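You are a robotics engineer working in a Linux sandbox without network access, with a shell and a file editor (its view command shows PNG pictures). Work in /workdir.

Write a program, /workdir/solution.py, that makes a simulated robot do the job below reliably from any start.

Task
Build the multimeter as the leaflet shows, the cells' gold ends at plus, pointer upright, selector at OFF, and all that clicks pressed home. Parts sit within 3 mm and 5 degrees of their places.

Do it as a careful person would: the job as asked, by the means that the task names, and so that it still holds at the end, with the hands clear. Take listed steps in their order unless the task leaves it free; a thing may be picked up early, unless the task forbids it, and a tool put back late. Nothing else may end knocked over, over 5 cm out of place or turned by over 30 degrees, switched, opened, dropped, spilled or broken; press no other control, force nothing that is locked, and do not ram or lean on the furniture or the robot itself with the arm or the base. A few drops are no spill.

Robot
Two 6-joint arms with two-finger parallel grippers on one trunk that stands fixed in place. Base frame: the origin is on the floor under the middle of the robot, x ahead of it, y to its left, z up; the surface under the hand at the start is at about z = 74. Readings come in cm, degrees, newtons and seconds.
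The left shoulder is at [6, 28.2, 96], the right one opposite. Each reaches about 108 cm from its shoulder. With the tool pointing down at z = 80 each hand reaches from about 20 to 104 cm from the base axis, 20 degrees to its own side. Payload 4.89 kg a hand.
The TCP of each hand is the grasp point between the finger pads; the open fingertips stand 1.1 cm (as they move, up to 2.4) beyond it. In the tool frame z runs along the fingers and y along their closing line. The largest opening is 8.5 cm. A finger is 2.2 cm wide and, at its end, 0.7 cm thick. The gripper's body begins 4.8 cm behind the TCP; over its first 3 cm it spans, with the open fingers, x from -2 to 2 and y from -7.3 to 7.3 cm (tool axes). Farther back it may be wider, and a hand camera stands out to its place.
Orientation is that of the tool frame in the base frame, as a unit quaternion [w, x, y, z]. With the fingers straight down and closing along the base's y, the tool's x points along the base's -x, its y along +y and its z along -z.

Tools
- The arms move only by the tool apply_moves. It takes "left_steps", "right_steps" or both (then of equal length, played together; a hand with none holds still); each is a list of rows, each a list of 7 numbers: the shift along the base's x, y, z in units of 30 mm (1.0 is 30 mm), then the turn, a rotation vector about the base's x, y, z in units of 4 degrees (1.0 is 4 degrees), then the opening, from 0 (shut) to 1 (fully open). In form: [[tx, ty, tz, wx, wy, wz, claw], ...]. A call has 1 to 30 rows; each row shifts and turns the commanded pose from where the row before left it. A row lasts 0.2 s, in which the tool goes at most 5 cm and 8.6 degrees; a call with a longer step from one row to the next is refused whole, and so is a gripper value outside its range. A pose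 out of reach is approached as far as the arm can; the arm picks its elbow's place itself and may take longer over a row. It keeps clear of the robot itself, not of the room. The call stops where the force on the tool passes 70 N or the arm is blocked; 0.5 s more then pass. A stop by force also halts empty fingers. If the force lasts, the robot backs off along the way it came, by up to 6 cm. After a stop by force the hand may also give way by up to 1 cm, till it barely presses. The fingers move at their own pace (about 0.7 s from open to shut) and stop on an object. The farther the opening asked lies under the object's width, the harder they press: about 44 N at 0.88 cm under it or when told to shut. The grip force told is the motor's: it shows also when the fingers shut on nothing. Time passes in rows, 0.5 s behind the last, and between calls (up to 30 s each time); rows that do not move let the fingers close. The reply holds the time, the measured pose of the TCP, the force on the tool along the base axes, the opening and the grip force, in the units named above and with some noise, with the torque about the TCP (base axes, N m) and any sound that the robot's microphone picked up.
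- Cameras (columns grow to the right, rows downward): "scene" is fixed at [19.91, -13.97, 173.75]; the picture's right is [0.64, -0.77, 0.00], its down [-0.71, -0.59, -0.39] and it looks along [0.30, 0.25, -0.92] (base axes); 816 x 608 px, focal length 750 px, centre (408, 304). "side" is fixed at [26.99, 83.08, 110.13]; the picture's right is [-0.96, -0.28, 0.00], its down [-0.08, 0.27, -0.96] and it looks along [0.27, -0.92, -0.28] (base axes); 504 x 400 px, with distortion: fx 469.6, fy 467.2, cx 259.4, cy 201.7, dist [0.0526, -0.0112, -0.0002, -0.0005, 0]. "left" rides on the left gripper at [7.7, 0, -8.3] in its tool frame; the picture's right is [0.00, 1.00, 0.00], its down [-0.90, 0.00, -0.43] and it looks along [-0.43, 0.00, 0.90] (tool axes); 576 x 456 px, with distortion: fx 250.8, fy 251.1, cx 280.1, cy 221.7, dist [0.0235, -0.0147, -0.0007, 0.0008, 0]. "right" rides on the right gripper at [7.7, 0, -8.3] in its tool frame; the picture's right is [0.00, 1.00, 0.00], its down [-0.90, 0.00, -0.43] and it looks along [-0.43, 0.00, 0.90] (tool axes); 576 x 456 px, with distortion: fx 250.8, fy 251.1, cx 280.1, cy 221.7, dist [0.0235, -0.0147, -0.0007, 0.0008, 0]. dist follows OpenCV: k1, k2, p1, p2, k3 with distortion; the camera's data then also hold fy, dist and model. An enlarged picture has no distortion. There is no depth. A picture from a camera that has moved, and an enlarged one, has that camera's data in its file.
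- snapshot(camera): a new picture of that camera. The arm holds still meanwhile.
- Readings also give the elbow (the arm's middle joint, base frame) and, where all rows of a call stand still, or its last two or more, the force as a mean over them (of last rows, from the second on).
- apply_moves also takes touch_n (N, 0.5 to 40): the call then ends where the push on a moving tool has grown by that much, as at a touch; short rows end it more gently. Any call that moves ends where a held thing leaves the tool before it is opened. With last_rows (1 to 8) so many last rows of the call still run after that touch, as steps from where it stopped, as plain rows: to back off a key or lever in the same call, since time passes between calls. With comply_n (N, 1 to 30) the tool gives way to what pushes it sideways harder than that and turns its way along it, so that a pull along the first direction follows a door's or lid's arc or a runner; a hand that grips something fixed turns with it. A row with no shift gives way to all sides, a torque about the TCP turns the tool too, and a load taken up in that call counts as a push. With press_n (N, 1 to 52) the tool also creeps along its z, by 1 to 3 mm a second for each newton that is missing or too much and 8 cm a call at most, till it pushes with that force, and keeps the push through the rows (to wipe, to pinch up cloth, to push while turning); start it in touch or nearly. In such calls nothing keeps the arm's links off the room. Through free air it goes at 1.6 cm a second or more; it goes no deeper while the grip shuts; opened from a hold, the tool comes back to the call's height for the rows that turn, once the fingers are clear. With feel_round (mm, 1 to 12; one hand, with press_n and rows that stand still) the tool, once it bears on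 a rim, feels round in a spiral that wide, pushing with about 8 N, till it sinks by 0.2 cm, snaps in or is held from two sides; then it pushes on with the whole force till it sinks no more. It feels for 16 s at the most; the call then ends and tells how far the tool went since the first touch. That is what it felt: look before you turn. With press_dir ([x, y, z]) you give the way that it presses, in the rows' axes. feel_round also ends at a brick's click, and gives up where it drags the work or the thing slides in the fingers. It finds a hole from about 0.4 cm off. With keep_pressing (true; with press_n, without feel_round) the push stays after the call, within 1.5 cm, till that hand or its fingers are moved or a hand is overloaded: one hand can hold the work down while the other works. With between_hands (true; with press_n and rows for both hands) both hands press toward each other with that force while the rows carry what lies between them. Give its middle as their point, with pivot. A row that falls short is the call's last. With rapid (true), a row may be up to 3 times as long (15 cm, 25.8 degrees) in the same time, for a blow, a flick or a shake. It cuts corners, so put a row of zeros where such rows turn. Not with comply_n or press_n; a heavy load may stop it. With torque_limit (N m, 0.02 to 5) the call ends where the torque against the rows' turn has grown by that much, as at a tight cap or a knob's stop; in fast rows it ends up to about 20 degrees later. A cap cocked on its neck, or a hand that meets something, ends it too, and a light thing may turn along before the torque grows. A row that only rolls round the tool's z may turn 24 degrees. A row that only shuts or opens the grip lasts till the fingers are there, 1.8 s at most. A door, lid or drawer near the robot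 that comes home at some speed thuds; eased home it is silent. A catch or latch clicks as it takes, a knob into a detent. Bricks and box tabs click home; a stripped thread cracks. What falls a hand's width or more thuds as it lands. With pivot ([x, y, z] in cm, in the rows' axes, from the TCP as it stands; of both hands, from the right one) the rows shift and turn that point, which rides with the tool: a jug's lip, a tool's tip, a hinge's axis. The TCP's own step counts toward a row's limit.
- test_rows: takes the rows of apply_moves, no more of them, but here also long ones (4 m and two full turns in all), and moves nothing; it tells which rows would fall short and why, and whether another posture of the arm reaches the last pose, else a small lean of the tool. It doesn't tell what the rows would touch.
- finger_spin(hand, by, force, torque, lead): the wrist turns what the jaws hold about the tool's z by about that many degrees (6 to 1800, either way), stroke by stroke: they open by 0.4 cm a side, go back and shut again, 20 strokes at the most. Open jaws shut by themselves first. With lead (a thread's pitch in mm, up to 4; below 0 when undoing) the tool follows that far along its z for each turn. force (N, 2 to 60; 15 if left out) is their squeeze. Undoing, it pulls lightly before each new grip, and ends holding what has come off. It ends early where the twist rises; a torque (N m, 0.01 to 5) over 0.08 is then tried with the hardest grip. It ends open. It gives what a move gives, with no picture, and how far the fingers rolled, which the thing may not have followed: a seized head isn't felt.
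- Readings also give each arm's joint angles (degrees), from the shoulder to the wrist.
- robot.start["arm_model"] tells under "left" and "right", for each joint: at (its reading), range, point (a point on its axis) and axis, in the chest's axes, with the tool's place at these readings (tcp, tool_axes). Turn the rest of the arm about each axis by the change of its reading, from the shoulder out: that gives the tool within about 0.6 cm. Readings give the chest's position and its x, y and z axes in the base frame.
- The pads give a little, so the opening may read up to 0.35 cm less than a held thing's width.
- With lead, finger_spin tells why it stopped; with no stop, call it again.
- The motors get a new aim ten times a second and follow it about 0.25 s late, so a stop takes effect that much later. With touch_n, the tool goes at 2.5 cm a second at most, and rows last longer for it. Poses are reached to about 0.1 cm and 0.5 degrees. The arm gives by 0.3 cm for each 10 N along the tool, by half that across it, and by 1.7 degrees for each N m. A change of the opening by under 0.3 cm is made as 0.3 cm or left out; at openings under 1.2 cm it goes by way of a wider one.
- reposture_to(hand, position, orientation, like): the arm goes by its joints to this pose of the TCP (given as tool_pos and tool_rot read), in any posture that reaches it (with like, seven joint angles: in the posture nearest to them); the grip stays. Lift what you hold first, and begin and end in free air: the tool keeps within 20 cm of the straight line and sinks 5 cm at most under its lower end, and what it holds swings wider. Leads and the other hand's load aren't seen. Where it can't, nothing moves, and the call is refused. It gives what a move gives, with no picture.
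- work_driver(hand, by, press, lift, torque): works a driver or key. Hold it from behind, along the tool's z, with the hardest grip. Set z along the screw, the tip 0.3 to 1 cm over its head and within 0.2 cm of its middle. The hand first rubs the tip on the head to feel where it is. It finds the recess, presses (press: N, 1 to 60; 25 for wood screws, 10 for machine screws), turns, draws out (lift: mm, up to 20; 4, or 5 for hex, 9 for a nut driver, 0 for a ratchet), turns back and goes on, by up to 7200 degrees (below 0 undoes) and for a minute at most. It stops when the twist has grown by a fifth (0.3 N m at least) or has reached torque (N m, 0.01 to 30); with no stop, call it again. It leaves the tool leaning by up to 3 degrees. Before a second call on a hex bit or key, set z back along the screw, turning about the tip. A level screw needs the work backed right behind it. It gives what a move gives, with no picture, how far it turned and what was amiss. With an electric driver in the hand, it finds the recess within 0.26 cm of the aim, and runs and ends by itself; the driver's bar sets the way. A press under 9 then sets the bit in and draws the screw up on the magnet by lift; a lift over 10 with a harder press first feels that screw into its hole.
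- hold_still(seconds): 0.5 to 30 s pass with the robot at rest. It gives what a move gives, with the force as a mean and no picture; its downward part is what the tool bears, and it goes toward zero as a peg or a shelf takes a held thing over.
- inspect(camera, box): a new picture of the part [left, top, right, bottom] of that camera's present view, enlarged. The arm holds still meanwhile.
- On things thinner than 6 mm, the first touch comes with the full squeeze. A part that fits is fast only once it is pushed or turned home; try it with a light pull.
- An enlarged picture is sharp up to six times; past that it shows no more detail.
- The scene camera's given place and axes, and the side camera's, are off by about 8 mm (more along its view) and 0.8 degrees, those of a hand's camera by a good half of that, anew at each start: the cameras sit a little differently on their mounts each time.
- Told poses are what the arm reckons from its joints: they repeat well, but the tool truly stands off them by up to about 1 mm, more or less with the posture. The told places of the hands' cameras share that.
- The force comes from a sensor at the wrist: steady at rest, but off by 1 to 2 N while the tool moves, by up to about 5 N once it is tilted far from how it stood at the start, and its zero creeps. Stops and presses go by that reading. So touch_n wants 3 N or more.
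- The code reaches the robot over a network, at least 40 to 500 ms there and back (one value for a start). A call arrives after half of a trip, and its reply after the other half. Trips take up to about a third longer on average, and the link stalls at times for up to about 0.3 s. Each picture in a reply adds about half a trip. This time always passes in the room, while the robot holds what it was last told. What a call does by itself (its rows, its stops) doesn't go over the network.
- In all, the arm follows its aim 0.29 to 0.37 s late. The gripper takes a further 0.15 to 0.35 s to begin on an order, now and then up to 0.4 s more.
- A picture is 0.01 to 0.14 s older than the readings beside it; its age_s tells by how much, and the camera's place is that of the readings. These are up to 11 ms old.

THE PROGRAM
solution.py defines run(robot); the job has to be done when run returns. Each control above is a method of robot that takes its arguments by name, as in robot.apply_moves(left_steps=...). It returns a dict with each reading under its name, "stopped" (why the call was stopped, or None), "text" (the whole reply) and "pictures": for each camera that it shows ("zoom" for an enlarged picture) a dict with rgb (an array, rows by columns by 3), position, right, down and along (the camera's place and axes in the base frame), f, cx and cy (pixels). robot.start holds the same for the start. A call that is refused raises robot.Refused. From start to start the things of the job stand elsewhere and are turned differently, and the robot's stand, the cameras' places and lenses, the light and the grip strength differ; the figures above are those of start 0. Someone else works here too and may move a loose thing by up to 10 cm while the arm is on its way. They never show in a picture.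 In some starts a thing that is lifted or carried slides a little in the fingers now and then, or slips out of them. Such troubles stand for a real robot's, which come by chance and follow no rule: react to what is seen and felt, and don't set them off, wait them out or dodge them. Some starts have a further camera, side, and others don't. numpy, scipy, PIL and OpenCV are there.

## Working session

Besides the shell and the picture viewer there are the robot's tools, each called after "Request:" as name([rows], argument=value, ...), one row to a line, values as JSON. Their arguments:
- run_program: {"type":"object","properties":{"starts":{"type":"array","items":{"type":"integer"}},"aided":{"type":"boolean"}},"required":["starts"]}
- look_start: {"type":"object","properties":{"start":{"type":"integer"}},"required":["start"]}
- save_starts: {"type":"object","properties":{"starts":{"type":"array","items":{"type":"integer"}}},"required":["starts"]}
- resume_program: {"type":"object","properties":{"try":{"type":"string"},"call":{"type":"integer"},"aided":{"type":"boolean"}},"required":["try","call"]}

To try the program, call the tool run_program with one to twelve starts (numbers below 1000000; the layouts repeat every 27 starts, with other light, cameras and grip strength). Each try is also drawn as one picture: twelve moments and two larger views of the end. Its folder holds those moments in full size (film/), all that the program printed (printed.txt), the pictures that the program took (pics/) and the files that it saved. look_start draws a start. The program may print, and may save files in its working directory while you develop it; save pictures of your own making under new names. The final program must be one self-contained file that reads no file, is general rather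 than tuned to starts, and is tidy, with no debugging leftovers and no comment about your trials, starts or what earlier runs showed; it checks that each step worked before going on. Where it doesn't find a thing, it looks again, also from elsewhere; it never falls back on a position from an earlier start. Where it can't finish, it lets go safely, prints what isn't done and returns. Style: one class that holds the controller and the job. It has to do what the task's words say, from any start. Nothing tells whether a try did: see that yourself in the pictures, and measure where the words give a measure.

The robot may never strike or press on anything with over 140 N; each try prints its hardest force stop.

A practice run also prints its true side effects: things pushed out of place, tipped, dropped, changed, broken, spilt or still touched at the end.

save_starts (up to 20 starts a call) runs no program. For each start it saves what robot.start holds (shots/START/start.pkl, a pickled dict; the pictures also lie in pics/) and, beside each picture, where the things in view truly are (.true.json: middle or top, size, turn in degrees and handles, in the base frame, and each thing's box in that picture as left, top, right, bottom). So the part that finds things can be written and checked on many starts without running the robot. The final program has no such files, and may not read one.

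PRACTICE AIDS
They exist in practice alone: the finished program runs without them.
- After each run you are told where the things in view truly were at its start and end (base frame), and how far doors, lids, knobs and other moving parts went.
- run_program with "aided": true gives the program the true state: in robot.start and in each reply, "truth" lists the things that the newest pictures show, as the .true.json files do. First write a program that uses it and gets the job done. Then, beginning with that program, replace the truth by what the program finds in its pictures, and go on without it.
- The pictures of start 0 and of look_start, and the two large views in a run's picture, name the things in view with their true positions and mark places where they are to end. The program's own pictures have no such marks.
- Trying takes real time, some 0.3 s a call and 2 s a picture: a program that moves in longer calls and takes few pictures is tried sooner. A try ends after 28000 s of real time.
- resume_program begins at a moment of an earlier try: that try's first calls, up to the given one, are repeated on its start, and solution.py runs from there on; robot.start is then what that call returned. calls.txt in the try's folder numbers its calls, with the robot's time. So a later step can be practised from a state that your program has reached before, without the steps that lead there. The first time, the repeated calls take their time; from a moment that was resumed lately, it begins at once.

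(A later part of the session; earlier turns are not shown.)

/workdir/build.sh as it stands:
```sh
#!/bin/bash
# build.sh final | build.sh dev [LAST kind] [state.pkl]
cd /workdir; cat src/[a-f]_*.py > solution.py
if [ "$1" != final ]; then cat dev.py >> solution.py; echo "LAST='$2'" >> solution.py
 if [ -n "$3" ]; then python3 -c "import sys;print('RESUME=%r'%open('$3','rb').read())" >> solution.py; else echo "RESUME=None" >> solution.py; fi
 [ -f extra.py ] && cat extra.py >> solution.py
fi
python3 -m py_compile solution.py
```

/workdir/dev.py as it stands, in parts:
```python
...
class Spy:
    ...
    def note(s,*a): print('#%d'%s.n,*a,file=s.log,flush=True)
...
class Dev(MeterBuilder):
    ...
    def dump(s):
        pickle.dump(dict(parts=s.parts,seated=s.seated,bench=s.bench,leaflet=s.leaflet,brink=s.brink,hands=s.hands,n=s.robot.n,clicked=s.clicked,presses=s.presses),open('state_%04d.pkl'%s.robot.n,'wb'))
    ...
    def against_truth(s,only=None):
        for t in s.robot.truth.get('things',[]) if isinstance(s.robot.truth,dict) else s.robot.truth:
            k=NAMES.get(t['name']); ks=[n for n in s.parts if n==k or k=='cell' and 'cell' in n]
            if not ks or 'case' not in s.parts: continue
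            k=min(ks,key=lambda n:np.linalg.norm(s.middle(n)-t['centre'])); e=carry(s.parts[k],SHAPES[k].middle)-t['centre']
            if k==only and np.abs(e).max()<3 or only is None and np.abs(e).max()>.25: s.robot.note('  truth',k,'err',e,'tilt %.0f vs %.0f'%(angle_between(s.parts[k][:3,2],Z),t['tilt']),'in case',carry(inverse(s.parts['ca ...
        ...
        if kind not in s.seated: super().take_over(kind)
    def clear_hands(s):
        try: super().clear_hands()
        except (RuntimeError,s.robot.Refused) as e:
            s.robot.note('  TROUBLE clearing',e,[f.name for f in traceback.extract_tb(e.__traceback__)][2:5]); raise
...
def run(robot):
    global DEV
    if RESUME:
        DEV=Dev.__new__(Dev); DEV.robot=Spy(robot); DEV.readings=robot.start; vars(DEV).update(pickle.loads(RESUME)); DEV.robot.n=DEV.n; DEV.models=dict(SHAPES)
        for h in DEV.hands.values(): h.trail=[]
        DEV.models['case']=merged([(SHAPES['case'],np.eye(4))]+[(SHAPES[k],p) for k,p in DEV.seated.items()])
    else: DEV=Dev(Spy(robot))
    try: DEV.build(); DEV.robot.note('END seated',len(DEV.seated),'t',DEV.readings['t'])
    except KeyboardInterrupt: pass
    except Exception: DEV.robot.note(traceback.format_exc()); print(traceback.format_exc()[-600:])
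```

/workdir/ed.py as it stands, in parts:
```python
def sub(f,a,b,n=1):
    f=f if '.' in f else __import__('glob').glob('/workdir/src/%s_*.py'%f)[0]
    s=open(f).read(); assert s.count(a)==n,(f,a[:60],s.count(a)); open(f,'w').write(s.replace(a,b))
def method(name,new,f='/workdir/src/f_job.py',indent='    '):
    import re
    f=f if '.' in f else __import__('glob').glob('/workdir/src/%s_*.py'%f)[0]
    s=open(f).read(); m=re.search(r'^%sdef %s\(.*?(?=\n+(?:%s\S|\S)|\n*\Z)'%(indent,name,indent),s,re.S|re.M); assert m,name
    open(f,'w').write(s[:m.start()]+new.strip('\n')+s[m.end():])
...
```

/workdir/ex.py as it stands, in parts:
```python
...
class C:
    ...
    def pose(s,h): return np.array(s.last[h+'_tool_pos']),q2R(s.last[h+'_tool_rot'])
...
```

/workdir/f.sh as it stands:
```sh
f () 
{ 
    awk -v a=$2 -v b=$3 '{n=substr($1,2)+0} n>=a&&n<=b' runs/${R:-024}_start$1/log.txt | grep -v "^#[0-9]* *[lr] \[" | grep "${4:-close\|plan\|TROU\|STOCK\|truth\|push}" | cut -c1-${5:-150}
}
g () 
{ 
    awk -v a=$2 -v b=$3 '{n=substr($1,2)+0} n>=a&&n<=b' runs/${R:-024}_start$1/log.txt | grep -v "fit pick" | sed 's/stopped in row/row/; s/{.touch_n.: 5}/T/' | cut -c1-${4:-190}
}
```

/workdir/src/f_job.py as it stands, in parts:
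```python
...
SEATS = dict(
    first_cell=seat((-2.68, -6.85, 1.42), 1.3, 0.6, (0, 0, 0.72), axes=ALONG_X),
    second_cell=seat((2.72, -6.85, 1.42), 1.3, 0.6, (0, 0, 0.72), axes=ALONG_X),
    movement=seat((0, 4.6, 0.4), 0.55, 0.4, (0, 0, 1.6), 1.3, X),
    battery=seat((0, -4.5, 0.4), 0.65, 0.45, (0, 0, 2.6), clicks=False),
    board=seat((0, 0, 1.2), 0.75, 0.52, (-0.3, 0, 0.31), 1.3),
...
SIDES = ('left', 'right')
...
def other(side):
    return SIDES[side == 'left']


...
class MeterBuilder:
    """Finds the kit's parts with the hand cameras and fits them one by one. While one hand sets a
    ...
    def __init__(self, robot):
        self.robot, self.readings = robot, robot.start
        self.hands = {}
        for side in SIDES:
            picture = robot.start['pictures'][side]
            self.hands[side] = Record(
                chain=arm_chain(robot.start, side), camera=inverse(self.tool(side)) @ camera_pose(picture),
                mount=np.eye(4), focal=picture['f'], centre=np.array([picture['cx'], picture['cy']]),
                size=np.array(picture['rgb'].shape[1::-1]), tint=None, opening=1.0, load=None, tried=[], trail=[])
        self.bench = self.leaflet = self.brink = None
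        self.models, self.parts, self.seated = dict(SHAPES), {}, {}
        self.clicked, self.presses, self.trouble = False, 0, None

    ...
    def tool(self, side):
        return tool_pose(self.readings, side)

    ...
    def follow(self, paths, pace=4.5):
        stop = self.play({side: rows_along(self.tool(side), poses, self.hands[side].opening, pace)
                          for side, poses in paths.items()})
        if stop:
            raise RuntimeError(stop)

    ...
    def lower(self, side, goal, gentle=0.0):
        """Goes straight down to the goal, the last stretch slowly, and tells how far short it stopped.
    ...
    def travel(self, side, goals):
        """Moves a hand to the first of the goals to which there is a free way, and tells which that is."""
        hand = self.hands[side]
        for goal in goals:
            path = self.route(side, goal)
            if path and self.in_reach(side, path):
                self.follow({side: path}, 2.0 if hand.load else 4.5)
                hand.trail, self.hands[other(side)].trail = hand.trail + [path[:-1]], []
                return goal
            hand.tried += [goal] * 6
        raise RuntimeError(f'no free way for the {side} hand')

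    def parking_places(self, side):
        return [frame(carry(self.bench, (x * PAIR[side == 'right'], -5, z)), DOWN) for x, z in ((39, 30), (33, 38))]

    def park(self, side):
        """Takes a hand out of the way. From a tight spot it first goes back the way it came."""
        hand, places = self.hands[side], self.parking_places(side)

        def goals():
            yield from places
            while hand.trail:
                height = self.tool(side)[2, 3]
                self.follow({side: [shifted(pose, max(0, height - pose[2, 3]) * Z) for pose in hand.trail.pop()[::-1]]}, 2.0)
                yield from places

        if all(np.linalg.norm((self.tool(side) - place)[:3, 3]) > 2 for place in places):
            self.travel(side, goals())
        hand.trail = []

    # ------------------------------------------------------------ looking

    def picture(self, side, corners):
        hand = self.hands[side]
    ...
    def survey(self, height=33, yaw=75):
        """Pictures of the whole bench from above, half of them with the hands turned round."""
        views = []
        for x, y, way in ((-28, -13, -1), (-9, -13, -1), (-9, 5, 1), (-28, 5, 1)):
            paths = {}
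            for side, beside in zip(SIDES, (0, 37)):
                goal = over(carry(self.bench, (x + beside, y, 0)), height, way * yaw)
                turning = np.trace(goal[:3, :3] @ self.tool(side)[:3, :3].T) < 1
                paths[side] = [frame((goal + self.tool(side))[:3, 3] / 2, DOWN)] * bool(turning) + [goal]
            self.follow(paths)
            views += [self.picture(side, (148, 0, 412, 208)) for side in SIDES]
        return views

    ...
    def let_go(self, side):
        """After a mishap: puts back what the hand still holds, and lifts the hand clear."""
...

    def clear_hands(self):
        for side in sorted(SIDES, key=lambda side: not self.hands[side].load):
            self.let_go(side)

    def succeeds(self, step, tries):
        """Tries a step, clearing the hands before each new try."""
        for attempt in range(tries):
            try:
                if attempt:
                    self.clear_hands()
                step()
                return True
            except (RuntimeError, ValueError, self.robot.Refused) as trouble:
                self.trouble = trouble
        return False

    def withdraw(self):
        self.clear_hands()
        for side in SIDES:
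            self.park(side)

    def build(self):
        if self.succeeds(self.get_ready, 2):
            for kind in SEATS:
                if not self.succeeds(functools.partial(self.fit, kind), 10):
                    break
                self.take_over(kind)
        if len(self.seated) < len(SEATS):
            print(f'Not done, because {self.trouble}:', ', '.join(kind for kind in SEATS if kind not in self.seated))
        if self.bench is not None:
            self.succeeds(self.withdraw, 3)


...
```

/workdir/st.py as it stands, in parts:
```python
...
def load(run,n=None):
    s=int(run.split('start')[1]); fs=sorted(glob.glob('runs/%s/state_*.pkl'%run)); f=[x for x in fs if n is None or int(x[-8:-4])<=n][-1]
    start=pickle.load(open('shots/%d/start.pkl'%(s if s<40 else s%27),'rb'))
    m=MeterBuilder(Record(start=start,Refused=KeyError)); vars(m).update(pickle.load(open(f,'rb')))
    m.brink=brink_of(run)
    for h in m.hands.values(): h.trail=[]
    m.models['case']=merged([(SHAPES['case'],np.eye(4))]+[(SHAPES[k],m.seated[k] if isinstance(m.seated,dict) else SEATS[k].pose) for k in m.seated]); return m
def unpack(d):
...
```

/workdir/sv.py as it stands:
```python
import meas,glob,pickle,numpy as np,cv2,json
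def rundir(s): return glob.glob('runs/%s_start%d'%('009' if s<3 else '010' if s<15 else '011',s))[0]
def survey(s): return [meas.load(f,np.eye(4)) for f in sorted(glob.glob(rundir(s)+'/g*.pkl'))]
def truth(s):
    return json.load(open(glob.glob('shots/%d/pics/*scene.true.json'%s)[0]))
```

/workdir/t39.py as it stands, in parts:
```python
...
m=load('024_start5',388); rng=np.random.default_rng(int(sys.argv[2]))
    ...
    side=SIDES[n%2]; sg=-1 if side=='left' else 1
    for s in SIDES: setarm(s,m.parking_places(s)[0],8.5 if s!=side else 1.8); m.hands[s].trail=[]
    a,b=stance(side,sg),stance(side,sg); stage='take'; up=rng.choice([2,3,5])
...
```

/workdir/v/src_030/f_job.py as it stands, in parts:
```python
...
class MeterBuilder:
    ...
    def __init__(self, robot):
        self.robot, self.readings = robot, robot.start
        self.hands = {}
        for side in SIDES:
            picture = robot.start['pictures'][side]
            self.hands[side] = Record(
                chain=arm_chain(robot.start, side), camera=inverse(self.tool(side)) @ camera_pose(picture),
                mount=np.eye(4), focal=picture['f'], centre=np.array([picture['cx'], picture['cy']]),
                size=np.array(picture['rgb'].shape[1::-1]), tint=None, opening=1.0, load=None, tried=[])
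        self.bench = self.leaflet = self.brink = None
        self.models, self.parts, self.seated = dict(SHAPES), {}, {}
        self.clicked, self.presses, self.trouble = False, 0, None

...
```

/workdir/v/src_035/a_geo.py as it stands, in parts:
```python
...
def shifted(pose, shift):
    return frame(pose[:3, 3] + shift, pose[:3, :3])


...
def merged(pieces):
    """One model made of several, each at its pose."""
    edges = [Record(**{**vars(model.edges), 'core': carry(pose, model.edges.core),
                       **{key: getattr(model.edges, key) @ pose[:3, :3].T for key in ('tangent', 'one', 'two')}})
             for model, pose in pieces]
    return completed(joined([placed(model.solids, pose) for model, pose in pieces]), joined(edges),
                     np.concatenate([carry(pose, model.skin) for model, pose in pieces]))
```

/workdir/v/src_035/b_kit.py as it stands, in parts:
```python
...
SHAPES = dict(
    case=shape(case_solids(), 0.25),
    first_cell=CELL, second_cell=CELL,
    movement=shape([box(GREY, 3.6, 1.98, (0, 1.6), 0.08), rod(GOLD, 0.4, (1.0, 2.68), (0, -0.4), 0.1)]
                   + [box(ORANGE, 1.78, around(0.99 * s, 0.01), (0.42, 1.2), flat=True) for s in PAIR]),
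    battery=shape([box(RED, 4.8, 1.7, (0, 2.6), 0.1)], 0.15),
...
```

View /workdir/v/b.png

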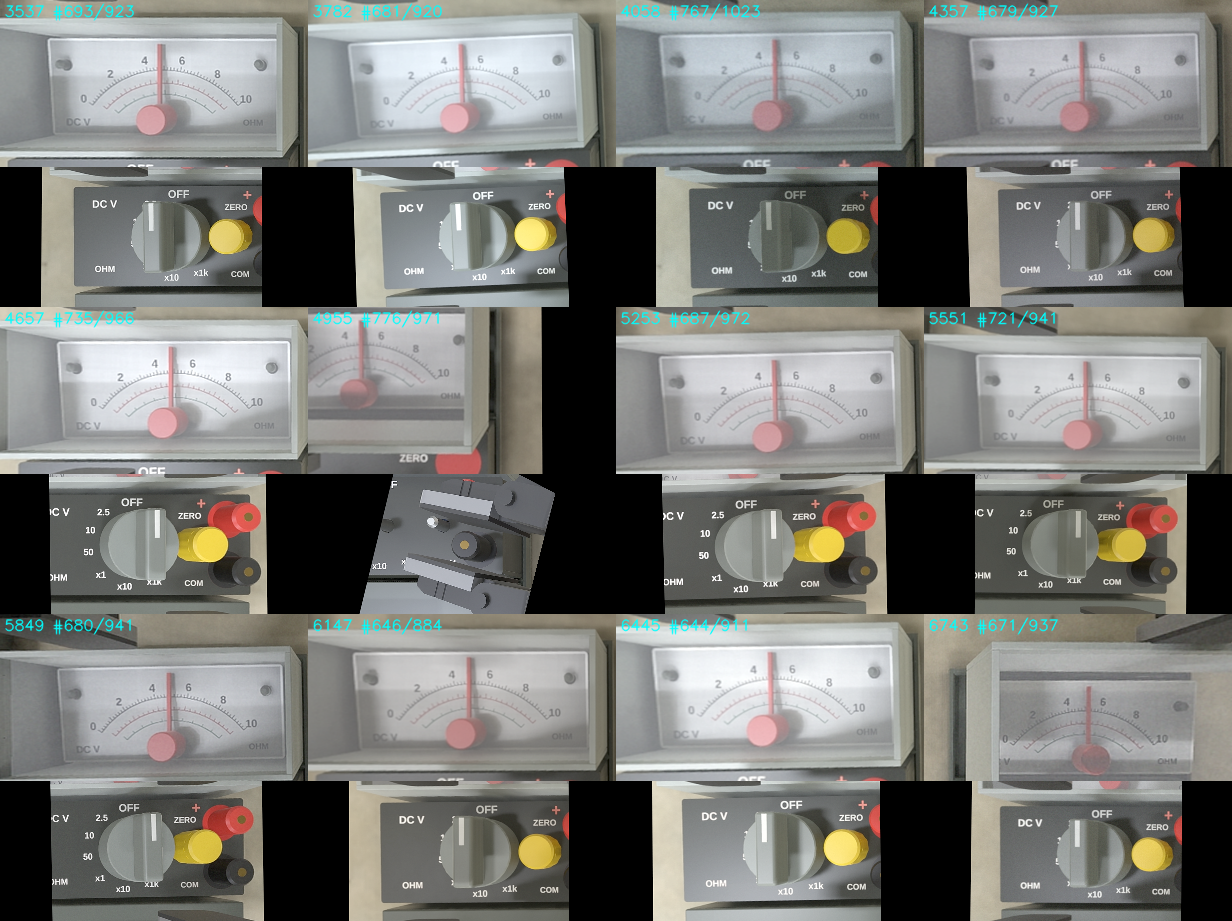

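View /workdir/v/a.png

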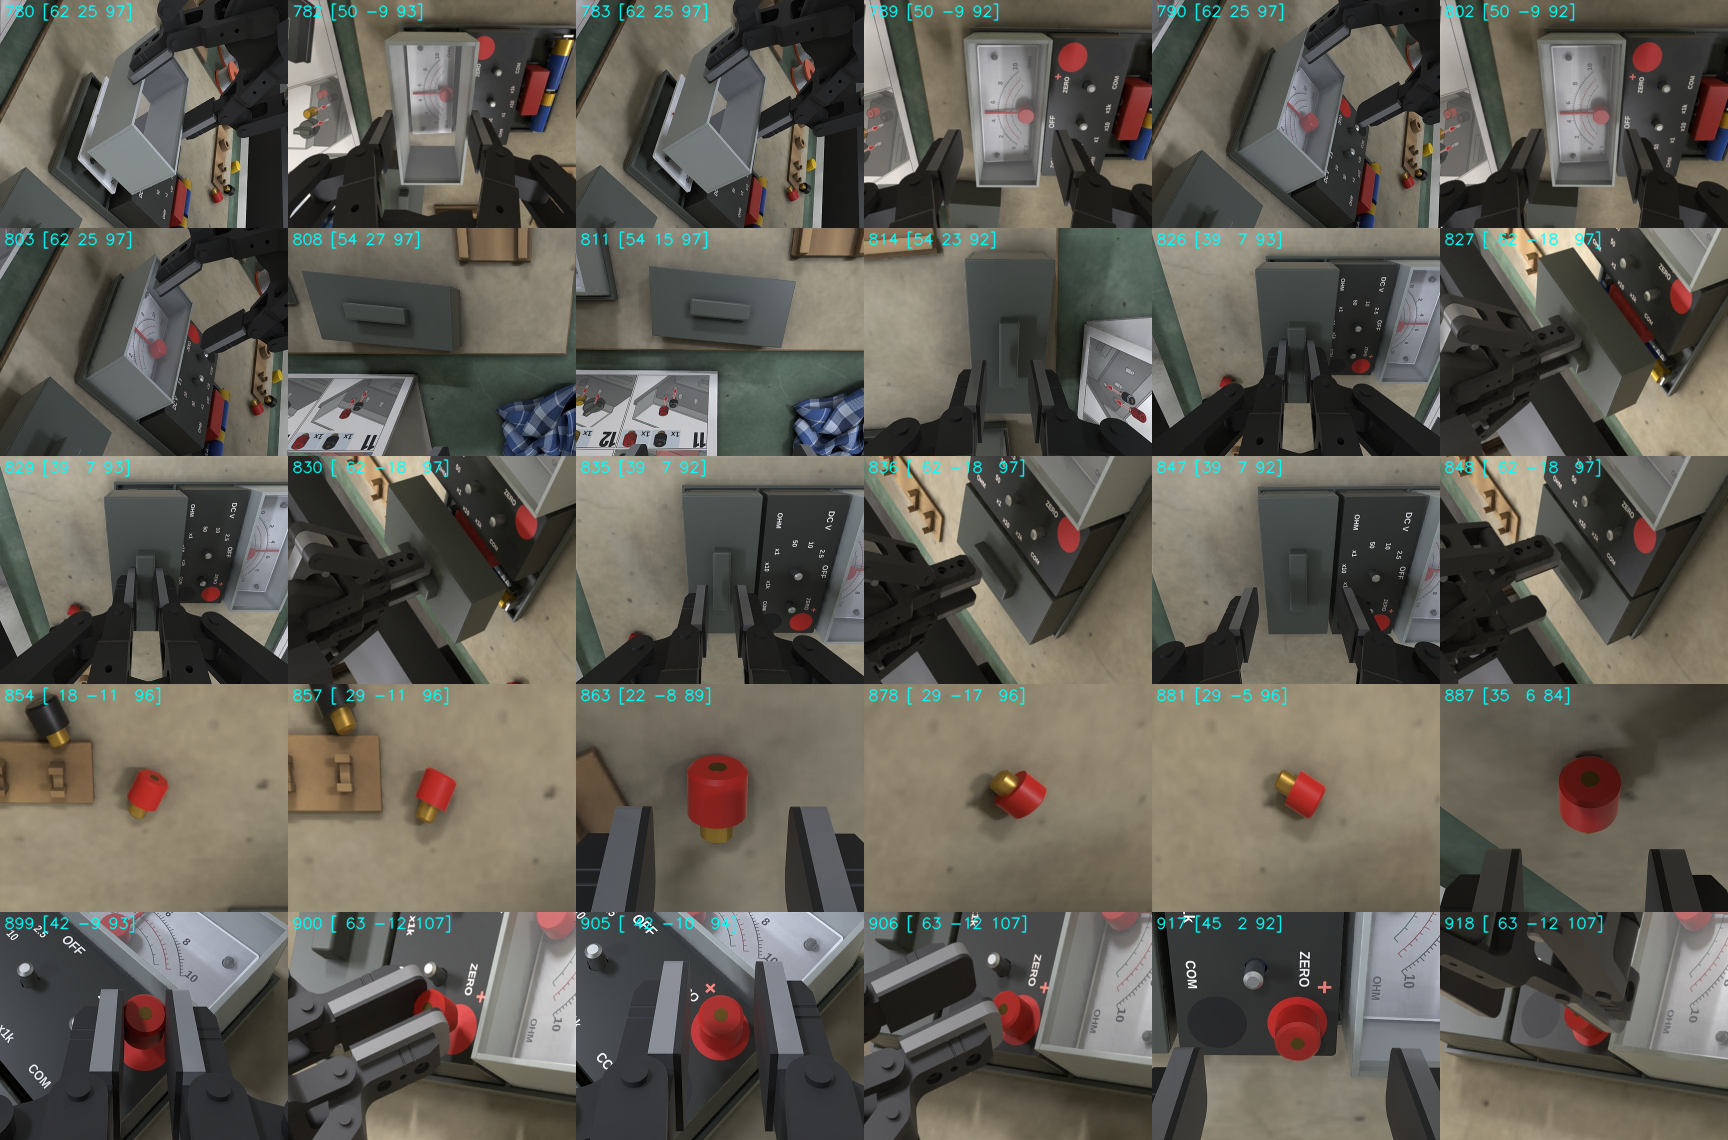

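View /workdir/runs/035_start4955/film.png

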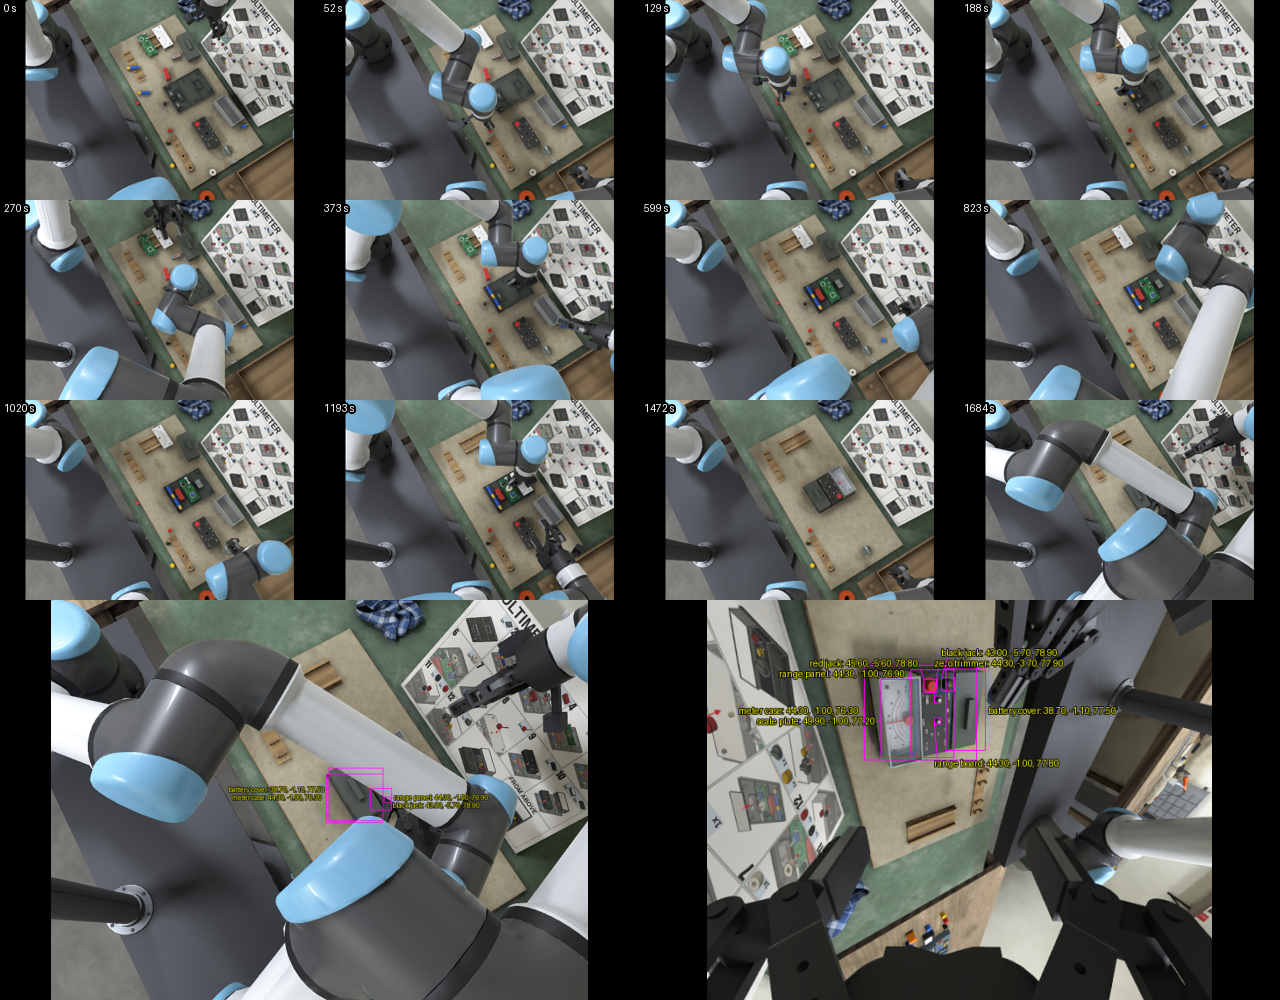

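```bash
cd /workdir; python3 - <<'EOF'
from ed import *
sub('f',"load=None, tried=[], trail=[])","load=None, tried=[])")
sub('f',"self.models, self.parts, self.seated = dict(SHAPES), {}, {}\n","self.models, self.parts, self.seated, self.trail = dict(SHAPES), {}, {}, []\n")
sub('f',"hand.trail, self.hands[other(side)].trail = hand.trail + [path[:-1]], []","self.trail = self.trail[-3:] + [(side, path[:-1])]")
sub('f','''    def parking_places(self, side):''','''    def step_back(self):
        """Takes back the latest travel of either hand, without going lower."""
        side, path = self.trail.pop()
        height = self.tool(side)[2, 3]
        self.follow({side: [shifted(pose, max(0, height - pose[2, 3]) * Z) for pose in path[::-1]]}, 2.0)

    def parking_places(self, side):''')
method('park','''
    def park(self, side):
        """Takes a hand out of the way. Out of a tight spot the arms first go back the way they came."""
        places = self.parking_places(side)

        def goals():
            yield from places
            while self.trail:
                self.step_back()
                yield from places

        if all(np.linalg.norm((self.tool(side) - place)[:3, 3]) > 2 for place in places):
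            self.travel(side, goals())

    def park_both(self):
        for side in sorted(SIDES, key=lambda side: -self.tool(side)[2, 3]):
            self.park(side)
''')
sub('f','''        views = []
        for x, y, way in''','''        views, self.trail = [], []
        for x, y, way in''')
sub('f','''        for side in SIDES:
            self.hands[side].opening = 1.0
            self.park(side)
        views = self.survey(height, yaw)''','''        self.park_both()
        for hand in self.hands.values():
            hand.opening = 1.0
        views = self.survey(height, yaw)''')
method('clear_hands','''
    def withdraw(self):
        """Empties both hands and takes them out of the way."""
        for side in sorted(SIDES, key=lambda side: not self.hands[side].load):
            self.let_go(side)
        if self.bench is not None:
            self.park_both()
''')
sub('f','''    def withdraw(self):
        self.clear_hands()
        for side in SIDES:
            self.park(side)

''','')
sub('f','''"""Tries a step, clearing the hands before each new try."""''','''"""Tries a step, withdrawing the hands before each new try."""''')
sub('f',"                    self.clear_hands()\n","                    self.withdraw()\n")
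sub('f','''        if self.bench is not None:
            self.succeeds(self.withdraw, 3)''','''        self.succeeds(self.withdraw, 3)''')
sub('dev.py',"        for h in DEV.hands.values(): h.trail=[]\n","        DEV.trail=[]\n")
sub('dev.py',"    def clear_hands(s):\n        try: super().clear_hands()","    def step_back(s):\n        s.robot.note('  STEP BACK',s.trail[-1][0]); super().step_back()\n    def withdraw(s):\n        try: super().withdraw()")
sub('st.py',"    for h in m.hands.values(): h.trail=[]\n","    m.trail=[]\n")
sub('t39.py',"m.hands[s].trail=[]","m.trail=[]")
EOF
sed -n '/    def let_go/,$p' src/f_job.py; cat > extra.py <<'EOF'

def get_ready(s):
    for k in SEATS:
        if k == 'black_jack': break
        s.seated[k] = SEATS[k].pose
    s.models['case'] = merged([(SHAPES['case'], np.eye(4))] + [(SHAPES[k], p) for k, p in s.seated.items()])
    MeterBuilder.get_ready(s); s.robot.note('ready', list(s.parts)); s.against_truth()
Dev.get_ready = get_ready
_route = MeterBuilder.route
def route(s, side, goal):
    p = _route(s, side, goal)
    if p is None: s.robot.note('  no route', side, s.tool(side)[:3, 3], goal[:3, 3], len(s.trail))
    return p
MeterBuilder.route = route
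EOF
./build.sh dev black_jack
```

```text
    def let_go(self, side):
        """After a mishap: puts back what the hand still holds, and lifts the hand clear."""
        hand, load = self.hands[side], self.hands[side].load
        if load and self.gripping(side):
            self.rise(side, 3.5)
            self.park(other(side))
            self.put_down(side, load.origin)
        elif load:
            self.parts[load.kind] = resting(SHAPES[load.kind], self.held_pose(side), self.solids(load.kind))
            hand.load = None
        elif self.gripping(side):
            self.set_width(side, self.width(side) + 2 * SPARE)
        if self.tool(side)[2, 3] < TABLE_HEIGHT + 13:
            self.rise(side, 4.0)

    def withdraw(self):
        """Empties both hands and takes them out of the way."""
        for side in sorted(SIDES, key=lambda side: not self.hands[side].load):
            self.let_go(side)
        if self.bench is not None:
            self.park_both()

    def succeeds(self, step, tries):
        """Tries a step, withdrawing the hands before each new try."""
        for attempt in range(tries):
            try:
                if attempt:
                    self.withdraw()
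                step()
                return True
            except (RuntimeError, ValueError, self.robot.Refused) as trouble:
                self.trouble = trouble
        return False

    def build(self):
        if self.succeeds(self.get_ready, 2):
            for kind in SEATS:
                if not self.succeeds(functools.partial(self.fit, kind), 10):
                    break
                self.take_over(kind)
        if len(self.seated) < len(SEATS):
            print(f'Not done, because {self.trouble}:', ', '.join(kind for kind in SEATS if kind not in self.seated))
        self.succeeds(self.withdraw, 3)


def run(robot):
    MeterBuilder(robot).build()
```

Request:
resume_program(try="035_start4955", call=887, aided=true)

```text
start 4955: the program crashed; ended at 1629 s after 0 calls; force stops 0; side effects: none; picture: runs/036_start4955/film.png
truly, at the start (base frame, cm): meter case middle [44.1, -1.0, 76.3], turned -90.0 degrees; block battery middle [39.7, 9.1, 76.2], turned 76.0 degrees; switch rotor middle [34.9, -32.5, 75.5], turned 74.0 degrees; scale plate middle [46.8, 24.5, 76.3], turned -90.0 degrees; round cell middle [29.2, 18.6, 76.0], turned 155.0 degrees; round cell middle [27.8, 7.1, 75.6], turned 150.0 degrees; battery cover middle [53.6, 15.0, 77.0], turned -95.0 degrees; range board middle [39.4, 24.5, 77.8], turned -90.0 degrees; meter fuse middle [44.0, -33.5, 75.2], turned 173.0 degrees; buzzer middle [33.0, -1.1, 75.6], turned 148.0 degrees; zero trimmer middle [55.5, -24.2, 75.6], turned -4.0 degrees; range panel middle [40.4, -19.1, 76.5], turned 90.0 degrees; range selector middle [43.9, -28.4, 75.9], turned 0.0 degrees; zero wheel middle [23.3, -22.9, 74.7], turned 176.0 degrees; red jack middle [29.5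, -11.3, 75.6], turned 13.0 degrees; black jack middle [26.3, -14.9, 75.6], turned 112.0 degrees
truly, at the end (base frame, cm): meter case middle [44.3, -1.0, 76.3], turned -90.0 degrees; block battery middle [39.8, -1.1, 76.6], turned 90.0 degrees; switch rotor middle [44.3, -0.7, 77.0], turned 148.0 degrees; scale plate middle [49.9, -1.0, 77.2], turned -89.0 degrees; round cell middle [37.4, -3.8, 76.4], turned -90.0 degrees; round cell middle [37.4, 1.6, 76.4], turned -90.0 degrees; battery cover middle [38.7, -1.1, 77.5], turned -90.0 degrees; range board middle [44.3, -1.0, 77.8], turned -90.0 degrees; buzzer middle [43.3, 2.1, 77.1], turned 147.0 degrees; zero trimmer middle [44.3, -3.7, 77.9], turned 1.0 degrees; range panel middle [44.3, -1.0, 76.9], turned -90.0 degrees; range selector middle [43.9, -28.4, 75.9], turned 0.0 degrees; zero wheel middle [23.3, -22.9, 74.7], turned 176.0 degrees; red jack middle [45.6, -5.6, 78.8], turned -133.0 degrees; black jack middle [36.1, -14.8, 75.6], turned 31.0 degrees; meter movement middle [48.9, -1.0, 76.7], turned -90.0 degrees
Traceback (most recent call last):
  File "solution.py", line 2159, in run
    else: DEV=Dev(Spy(robot))
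              ~~~^^^^^^^^^^^^
  File "solution.py", line 1342, in __init__
    picture = robot.start['pictures'][side]
              ~~~~~~~~~~~~~~~~~~~~~~~^^^^^^
KeyError: 'left'
```

```bash
cd /workdir; . ./f.sh; R=036; g 4955 0 700 200 | tail -70
```

```text
(no output)
```

Request:
save_starts(starts=[4955])

```text
shots/4955: start.pkl, pics/000_scene.true.json, pics/000_right.true.json, pics/000_left.true.json, pics/000_side.true.json
```

```bash
cd /workdir; cat > mkstate.py <<'EOF'
# mkstate.py START KIND: a blank dev state with all before KIND seated
from lib import *
m=MeterBuilder(Record(start=pickle.load(open('shots/%s/start.pkl'%sys.argv[1],'rb'))))
ks=list(SEATS); seated={k:SEATS[k].pose for k in ks[:ks.index(sys.argv[2])]}
pickle.dump(dict(parts={},seated=seated,bench=None,leaflet=None,brink=None,hands=m.hands,n=0,clicked=False,presses=0,trouble=None),open('v/blank.pkl','wb'))
EOF
python3 mkstate.py 4955 black_jack && ./build.sh dev black_jack v/blank.pkl
```

```text
(no output)
```

Request:
resume_program(try="035_start4955", call=887, aided=true)

```text
start 4955: the program ran to its end; ended at 1842 s after 103 calls; force stops 0; side effects: none; picture: runs/038_start4955/film.png
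truly, at the start (base frame, cm): meter case middle [44.1, -1.0, 76.3], turned -90.0 degrees; block battery middle [39.7, 9.1, 76.2], turned 76.0 degrees; switch rotor middle [34.9, -32.5, 75.5], turned 74.0 degrees; scale plate middle [46.8, 24.5, 76.3], turned -90.0 degrees; round cell middle [29.2, 18.6, 76.0], turned 155.0 degrees; round cell middle [27.8, 7.1, 75.6], turned 150.0 degrees; battery cover middle [53.6, 15.0, 77.0], turned -95.0 degrees; range board middle [39.4, 24.5, 77.8], turned -90.0 degrees; meter fuse middle [44.0, -33.5, 75.2], turned 173.0 degrees; buzzer middle [33.0, -1.1, 75.6], turned 148.0 degrees; zero trimmer middle [55.5, -24.2, 75.6], turned -4.0 degrees; range panel middle [40.4, -19.1, 76.5], turned 90.0 degrees; range selector middle [43.9, -28.4, 75.9], turned 0.0 degrees; zero wheel middle [23.3, -22.9, 74.7], turned 176.0 degrees; red jack middle [29.5, -11.3, 75.6], turned 13.0 degrees; black jack middle [26.3, -14.9, 75.6], turned 112.0 degrees
truly, at the end (base frame, cm): meter case middle [44.3, -1.0, 76.3], turned -90.0 degrees; scale plate middle [49.9, -1.0, 77.2], turned -89.0 degrees; battery cover middle [38.7, -1.1, 77.5], turned -90.0 degrees; range board middle [44.3, -1.0, 77.8], turned -90.0 degrees; zero trimmer middle [44.3, -3.7, 77.9], turned 1.0 degrees; range panel middle [44.3, -1.0, 76.9], turned -90.0 degrees; range selector middle [43.9, -28.4, 75.9], turned 0.0 degrees; zero wheel middle [23.3, -22.9, 74.7], turned 176.0 degrees; red jack middle [45.6, -5.6, 78.8], turned -133.0 degrees; black jack middle [43.0, -5.6, 78.8], turned -90.0 degrees; meter pointer middle [49.8, -1.0, 77.8], turned -89.0 degrees; meter window middle [49.9, -1.0, 77.5], turned -90.0 degrees; meter job board middle [41.1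, -1.0, 74.4], turned -90.0 degrees; parts rest middle [28.7, -21.0, 75.5], turned -90.0 degrees; meter leaflet middle [69.5, -6.2, 87.3], turned -90.0 degrees; parts rest middle [30.1, 19.5, 75.7], turned -90.0 degrees
```

```bash
cd /workdir; . ./f.sh; R=037; g 4955 0 700 200 | tail -70
```

```text
awk: fatal: cannot open file `runs/037_start4955/log.txt' for reading: No such file or directory
```

```bash
cd /workdir; . ./f.sh; R=038; g 4955 0 700 200 | tail -60
```

```text
#2      l [43.97, 22.03, 117.96] F[1.4, 0.1, 1.1] w2.56/0.0 r [44.01, -22.05, 118.02] F[0.4, -0.3, 0.8] w2.56/0.0 
#5      l [43.97, 22.03, 117.96] F[1.6, 0.0, 1.3] w8.52/0.0 r [44.01, -22.05, 118.02] F[0.3, -0.6, 1.0] w8.52/0.0 
#26     T l [39.07, 15.05, 77.39] F[1.4, 0.1, 2.1] w1.24/0.1 ['row 13 (left hand): TOUCH']
#27     T l [39.07, 15.05, 77.39] F[1.3, -0.2, 1.6] w1.24/0.0 ['row 4 (left hand): TOUCH']
#32     T r [38.98, -20.95, 77.36] F[0.7, -0.9, 1.3] w1.28/0.1 ['row 14 (right hand): TOUCH']
#33     T r [38.99, -20.95, 77.36] F[0.1, -0.4, 0.6] w1.28/0.0 ['row 4 (right hand): TOUCH']
#35 ready ['case', 'selector', 'wheel', 'black_jack']
#35 ===== black_jack t 1699.0 cpu 23
#41   close black_jack moved [-0.04 -0.05  0.  ] tilt 90 merit 0.89 match 0.98  
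#41   truth black_jack err [-0.02 -0.05  0.07] tilt 90 vs 90 in case [13.74 -8.23  0.59]
#41   plan S2.6 left lean 20/70 gap 0.11/0.14 w1.40 tip [-0.38  0.    1.72]
#48     T l [35.33, -13.49, 77.63] F[0.6, 1.7, 3.4] w2.64/0.0 
#49      l [35.36, -13.49, 77.66] F[1.9, 3.6, 4.2] w1.36/16.9 
#49   gripped, tip in part [-0.36  0.    1.7 ]
#53     T l [42.53, -7.48, 81.83] F[0.8, -5.5, 0.7] w1.36/17.2 
#57   fit sight [[0.08 0.03 0.01] [ 0. -0.  0.] m0.89 n575] [[-0.06 -0.01 -0.1 ] [-0.9 -2.8 -0. ] m0.84 n77] off seat [-0.11 -0.02  1.3 ] [-0.7 -2.9  0. ]
#60   fit sight [[-0.01 -0.01  0.02] [ 0.  -0.   0.1] m0.90 n583] [[-0.01 -0.02  0.01] [-0.2 -0.3 -0. ] m0.87 n92] off seat [-0.01 -0.03  1.02] [-0.4 -0.5  0. ]
#62     T l [42.51, -7.72, 80.51] F[0.5, -5.9, 1.0] w1.36/17.9 
#63      l [42.48, -7.73, 80.4] F[0.3, -5.7, 0.5] w1.8/0.0 
#66   fit sight [[ 0.02  0.01 -0.01] [ 0.  -0.  -0.1] m0.92 n558] [[ 0.1  -0.   -0.06] [-0.5 -2.3  0. ] m0.95 n107] off seat [ 0.07 -0.01  0.07] [-0.6 -2.4  0. ]
#66   truth black_jack err [ 0.01 -0.04 -0.01] tilt 3 vs 0 in case [ 4.59 -1.31  3.93]
#67      l [42.5, -7.74, 82.32] F[0.3, -5.4, -0.3] w0.0/35.9 
#67   no route left [42.5  -7.74 82.32] [43.01 -5.71 83.54] 4
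#67   no route left [42.5  -7.74 82.32] [43.01 -5.71 83.54] 4
#67   TROUBLE black_jack no free way for the left hand ['press_home', 'poise', 'travel']
#68      l [42.5, -7.74, 82.32] F[0.2, -5.5, -0.5] w0.4/0.0 
#71   no route left [42.49 -7.7  86.34] [ 39.    38.12 104.98] 4
#71   no route left [42.49 -7.7  86.34] [ 39.    32.12 112.98] 4
#71   STEP BACK right
#73   no route left [42.49 -7.71 86.34] [ 39.    38.12 104.98] 3
#73   no route left [42.49 -7.71 86.34] [ 39.    32.12 112.98] 3
#73   STEP BACK right
#75      r [39.09, -39.91, 110.49] F[0.1, -0.3, 0.7] w8.52/0.1 
#75   no route left [42.49 -7.7  86.34] [ 39.    38.12 104.98] 2
#75   no route left [42.49 -7.7  86.34] [ 39.    32.12 112.98] 2
#75   STEP BACK left
#78 ===== black_jack t 1797.4 cpu 30
#84   close black_jack moved [-0.05  0.03  0.11] tilt 3 merit 0.50 match 0.92 LEANS 
#84   truth black_jack err [-0.04 -0.01  0.09] tilt 3 vs 0 in case [ 4.59 -1.31  3.93]
#85      r [50.68, -5.77, 90.61] F[0.0, -1.3, 0.3] w0.0/36.1 
#91      r [42.98, -5.77, 83.67] F[0.0, -0.9, 1.0] w0.0/36.1 
#94     T r [43.03, -5.76, 82.24] F[0.1, -0.5, 1.9] w0.0/34.9 ['row 10 (right hand): TOUCH']
#95     T r [43.04, -5.75, 82.24] F[0.4, -0.6, 2.3] w0.0/35.0 ['row 5 (right hand): TOUCH']
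#96     {'press_n': 16} r [43.07, -5.72, 82.19] F[-2.7, -2.0, 16.1] w0.0/35.2 
#96   push black_jack tips 16 0.10 -> 0.05 
#97     {'press_n': 25} r [43.05, -5.71, 82.1] F[-5.0, -4.6, 24.3] w0.0/34.5 ['heard: snap']
#97   push black_jack tips 25 0.05 -> -0.04 CLICK
#101      r [43.03, -5.7, 83.62] F[0.1, -1.2, 0.5] w5.0/0.1 
#103   fit sight [[-0.1  -0.17  0.04] [-0.   0.   0.2] m0.94 n548] [[-0.13 -0.14  0.04] [0.3 1.3 0. ] m0.94 n161] off seat [-0.04  0.02 -0.01] [ 0.4  1.3 -0. ]
#103   truth black_jack err [-0.13 -0.    0.06] tilt 1 vs 0 in case [ 4.58 -1.15  3.79]
```

```bash
cd /workdir && ls && cat build.sh && wc -l src/*.py && grep -n "trail" src/*.py
```

```text
__pycache__
ba.py
ba2.py
build.sh
camv.py
d1.py
d2.py
d3.py
d4.py
d5.py
d6.py
d7.py
d8.py
dev.py
dims.py
e1.py
e2.py
e3.py
e4.py
e5.py
ed.py
endv.py
ex.py
extra.py
f.sh
lib.py
m1.py
m2.py
meas.py
mkstate.py
mm.py
mont.py
ortho.py
pf.py
pics
pv.py
runs
shots
sm.sh
solution.py
src
st.py
start0
sv.py
t1.py
t10.py
t11.py
t12.py
t13.py
t14.py
t15.py
t16.py
t17.py
t18.py
t19.py
t2.py
t20.py
t21.py
t22.py
t23.py
t24.py
t25.py
t26.py
t27.py
t28.py
t29.py
t3.py
t30.py
t31.py
t32.py
t33.py
t34.py
t35.py
t36.py
t37.py
t38.py
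t39.py
t4.py
t40.py
t5.py
t6.py
t7.py
t8.py
t9.py
t9b.py
tab.py
v
#!/bin/bash
# build.sh final | build.sh dev [LAST kind] [state.pkl]
cd /workdir; cat src/[a-f]_*.py > solution.py
if [ "$1" != final ]; then cat dev.py >> solution.py; echo "LAST='$2'" >> solution.py
 if [ -n "$3" ]; then python3 -c "import sys;print('RESUME=%r'%open('$3','rb').read())" >> solution.py; else echo "RESUME=None" >> solution.py; fi
 [ -f extra.py ] && cat extra.py >> solution.py
fi
python3 -m py_compile solution.py
   211 src/a_geo.py
   135 src/b_kit.py
   227 src/c_fit.py
   394 src/d_find.py
   281 src/e_plan.py
   802 src/f_job.py
  2050 total
src/f_job.py:100:        self.models, self.parts, self.seated, self.trail = dict(SHAPES), {}, {}, []
src/f_job.py:252:                self.trail = self.trail[-3:] + [(side, path[:-1])]
src/f_job.py:259:        side, path = self.trail.pop()
src/f_job.py:272:            while self.trail:
src/f_job.py:324:        views, self.trail = [], []
```

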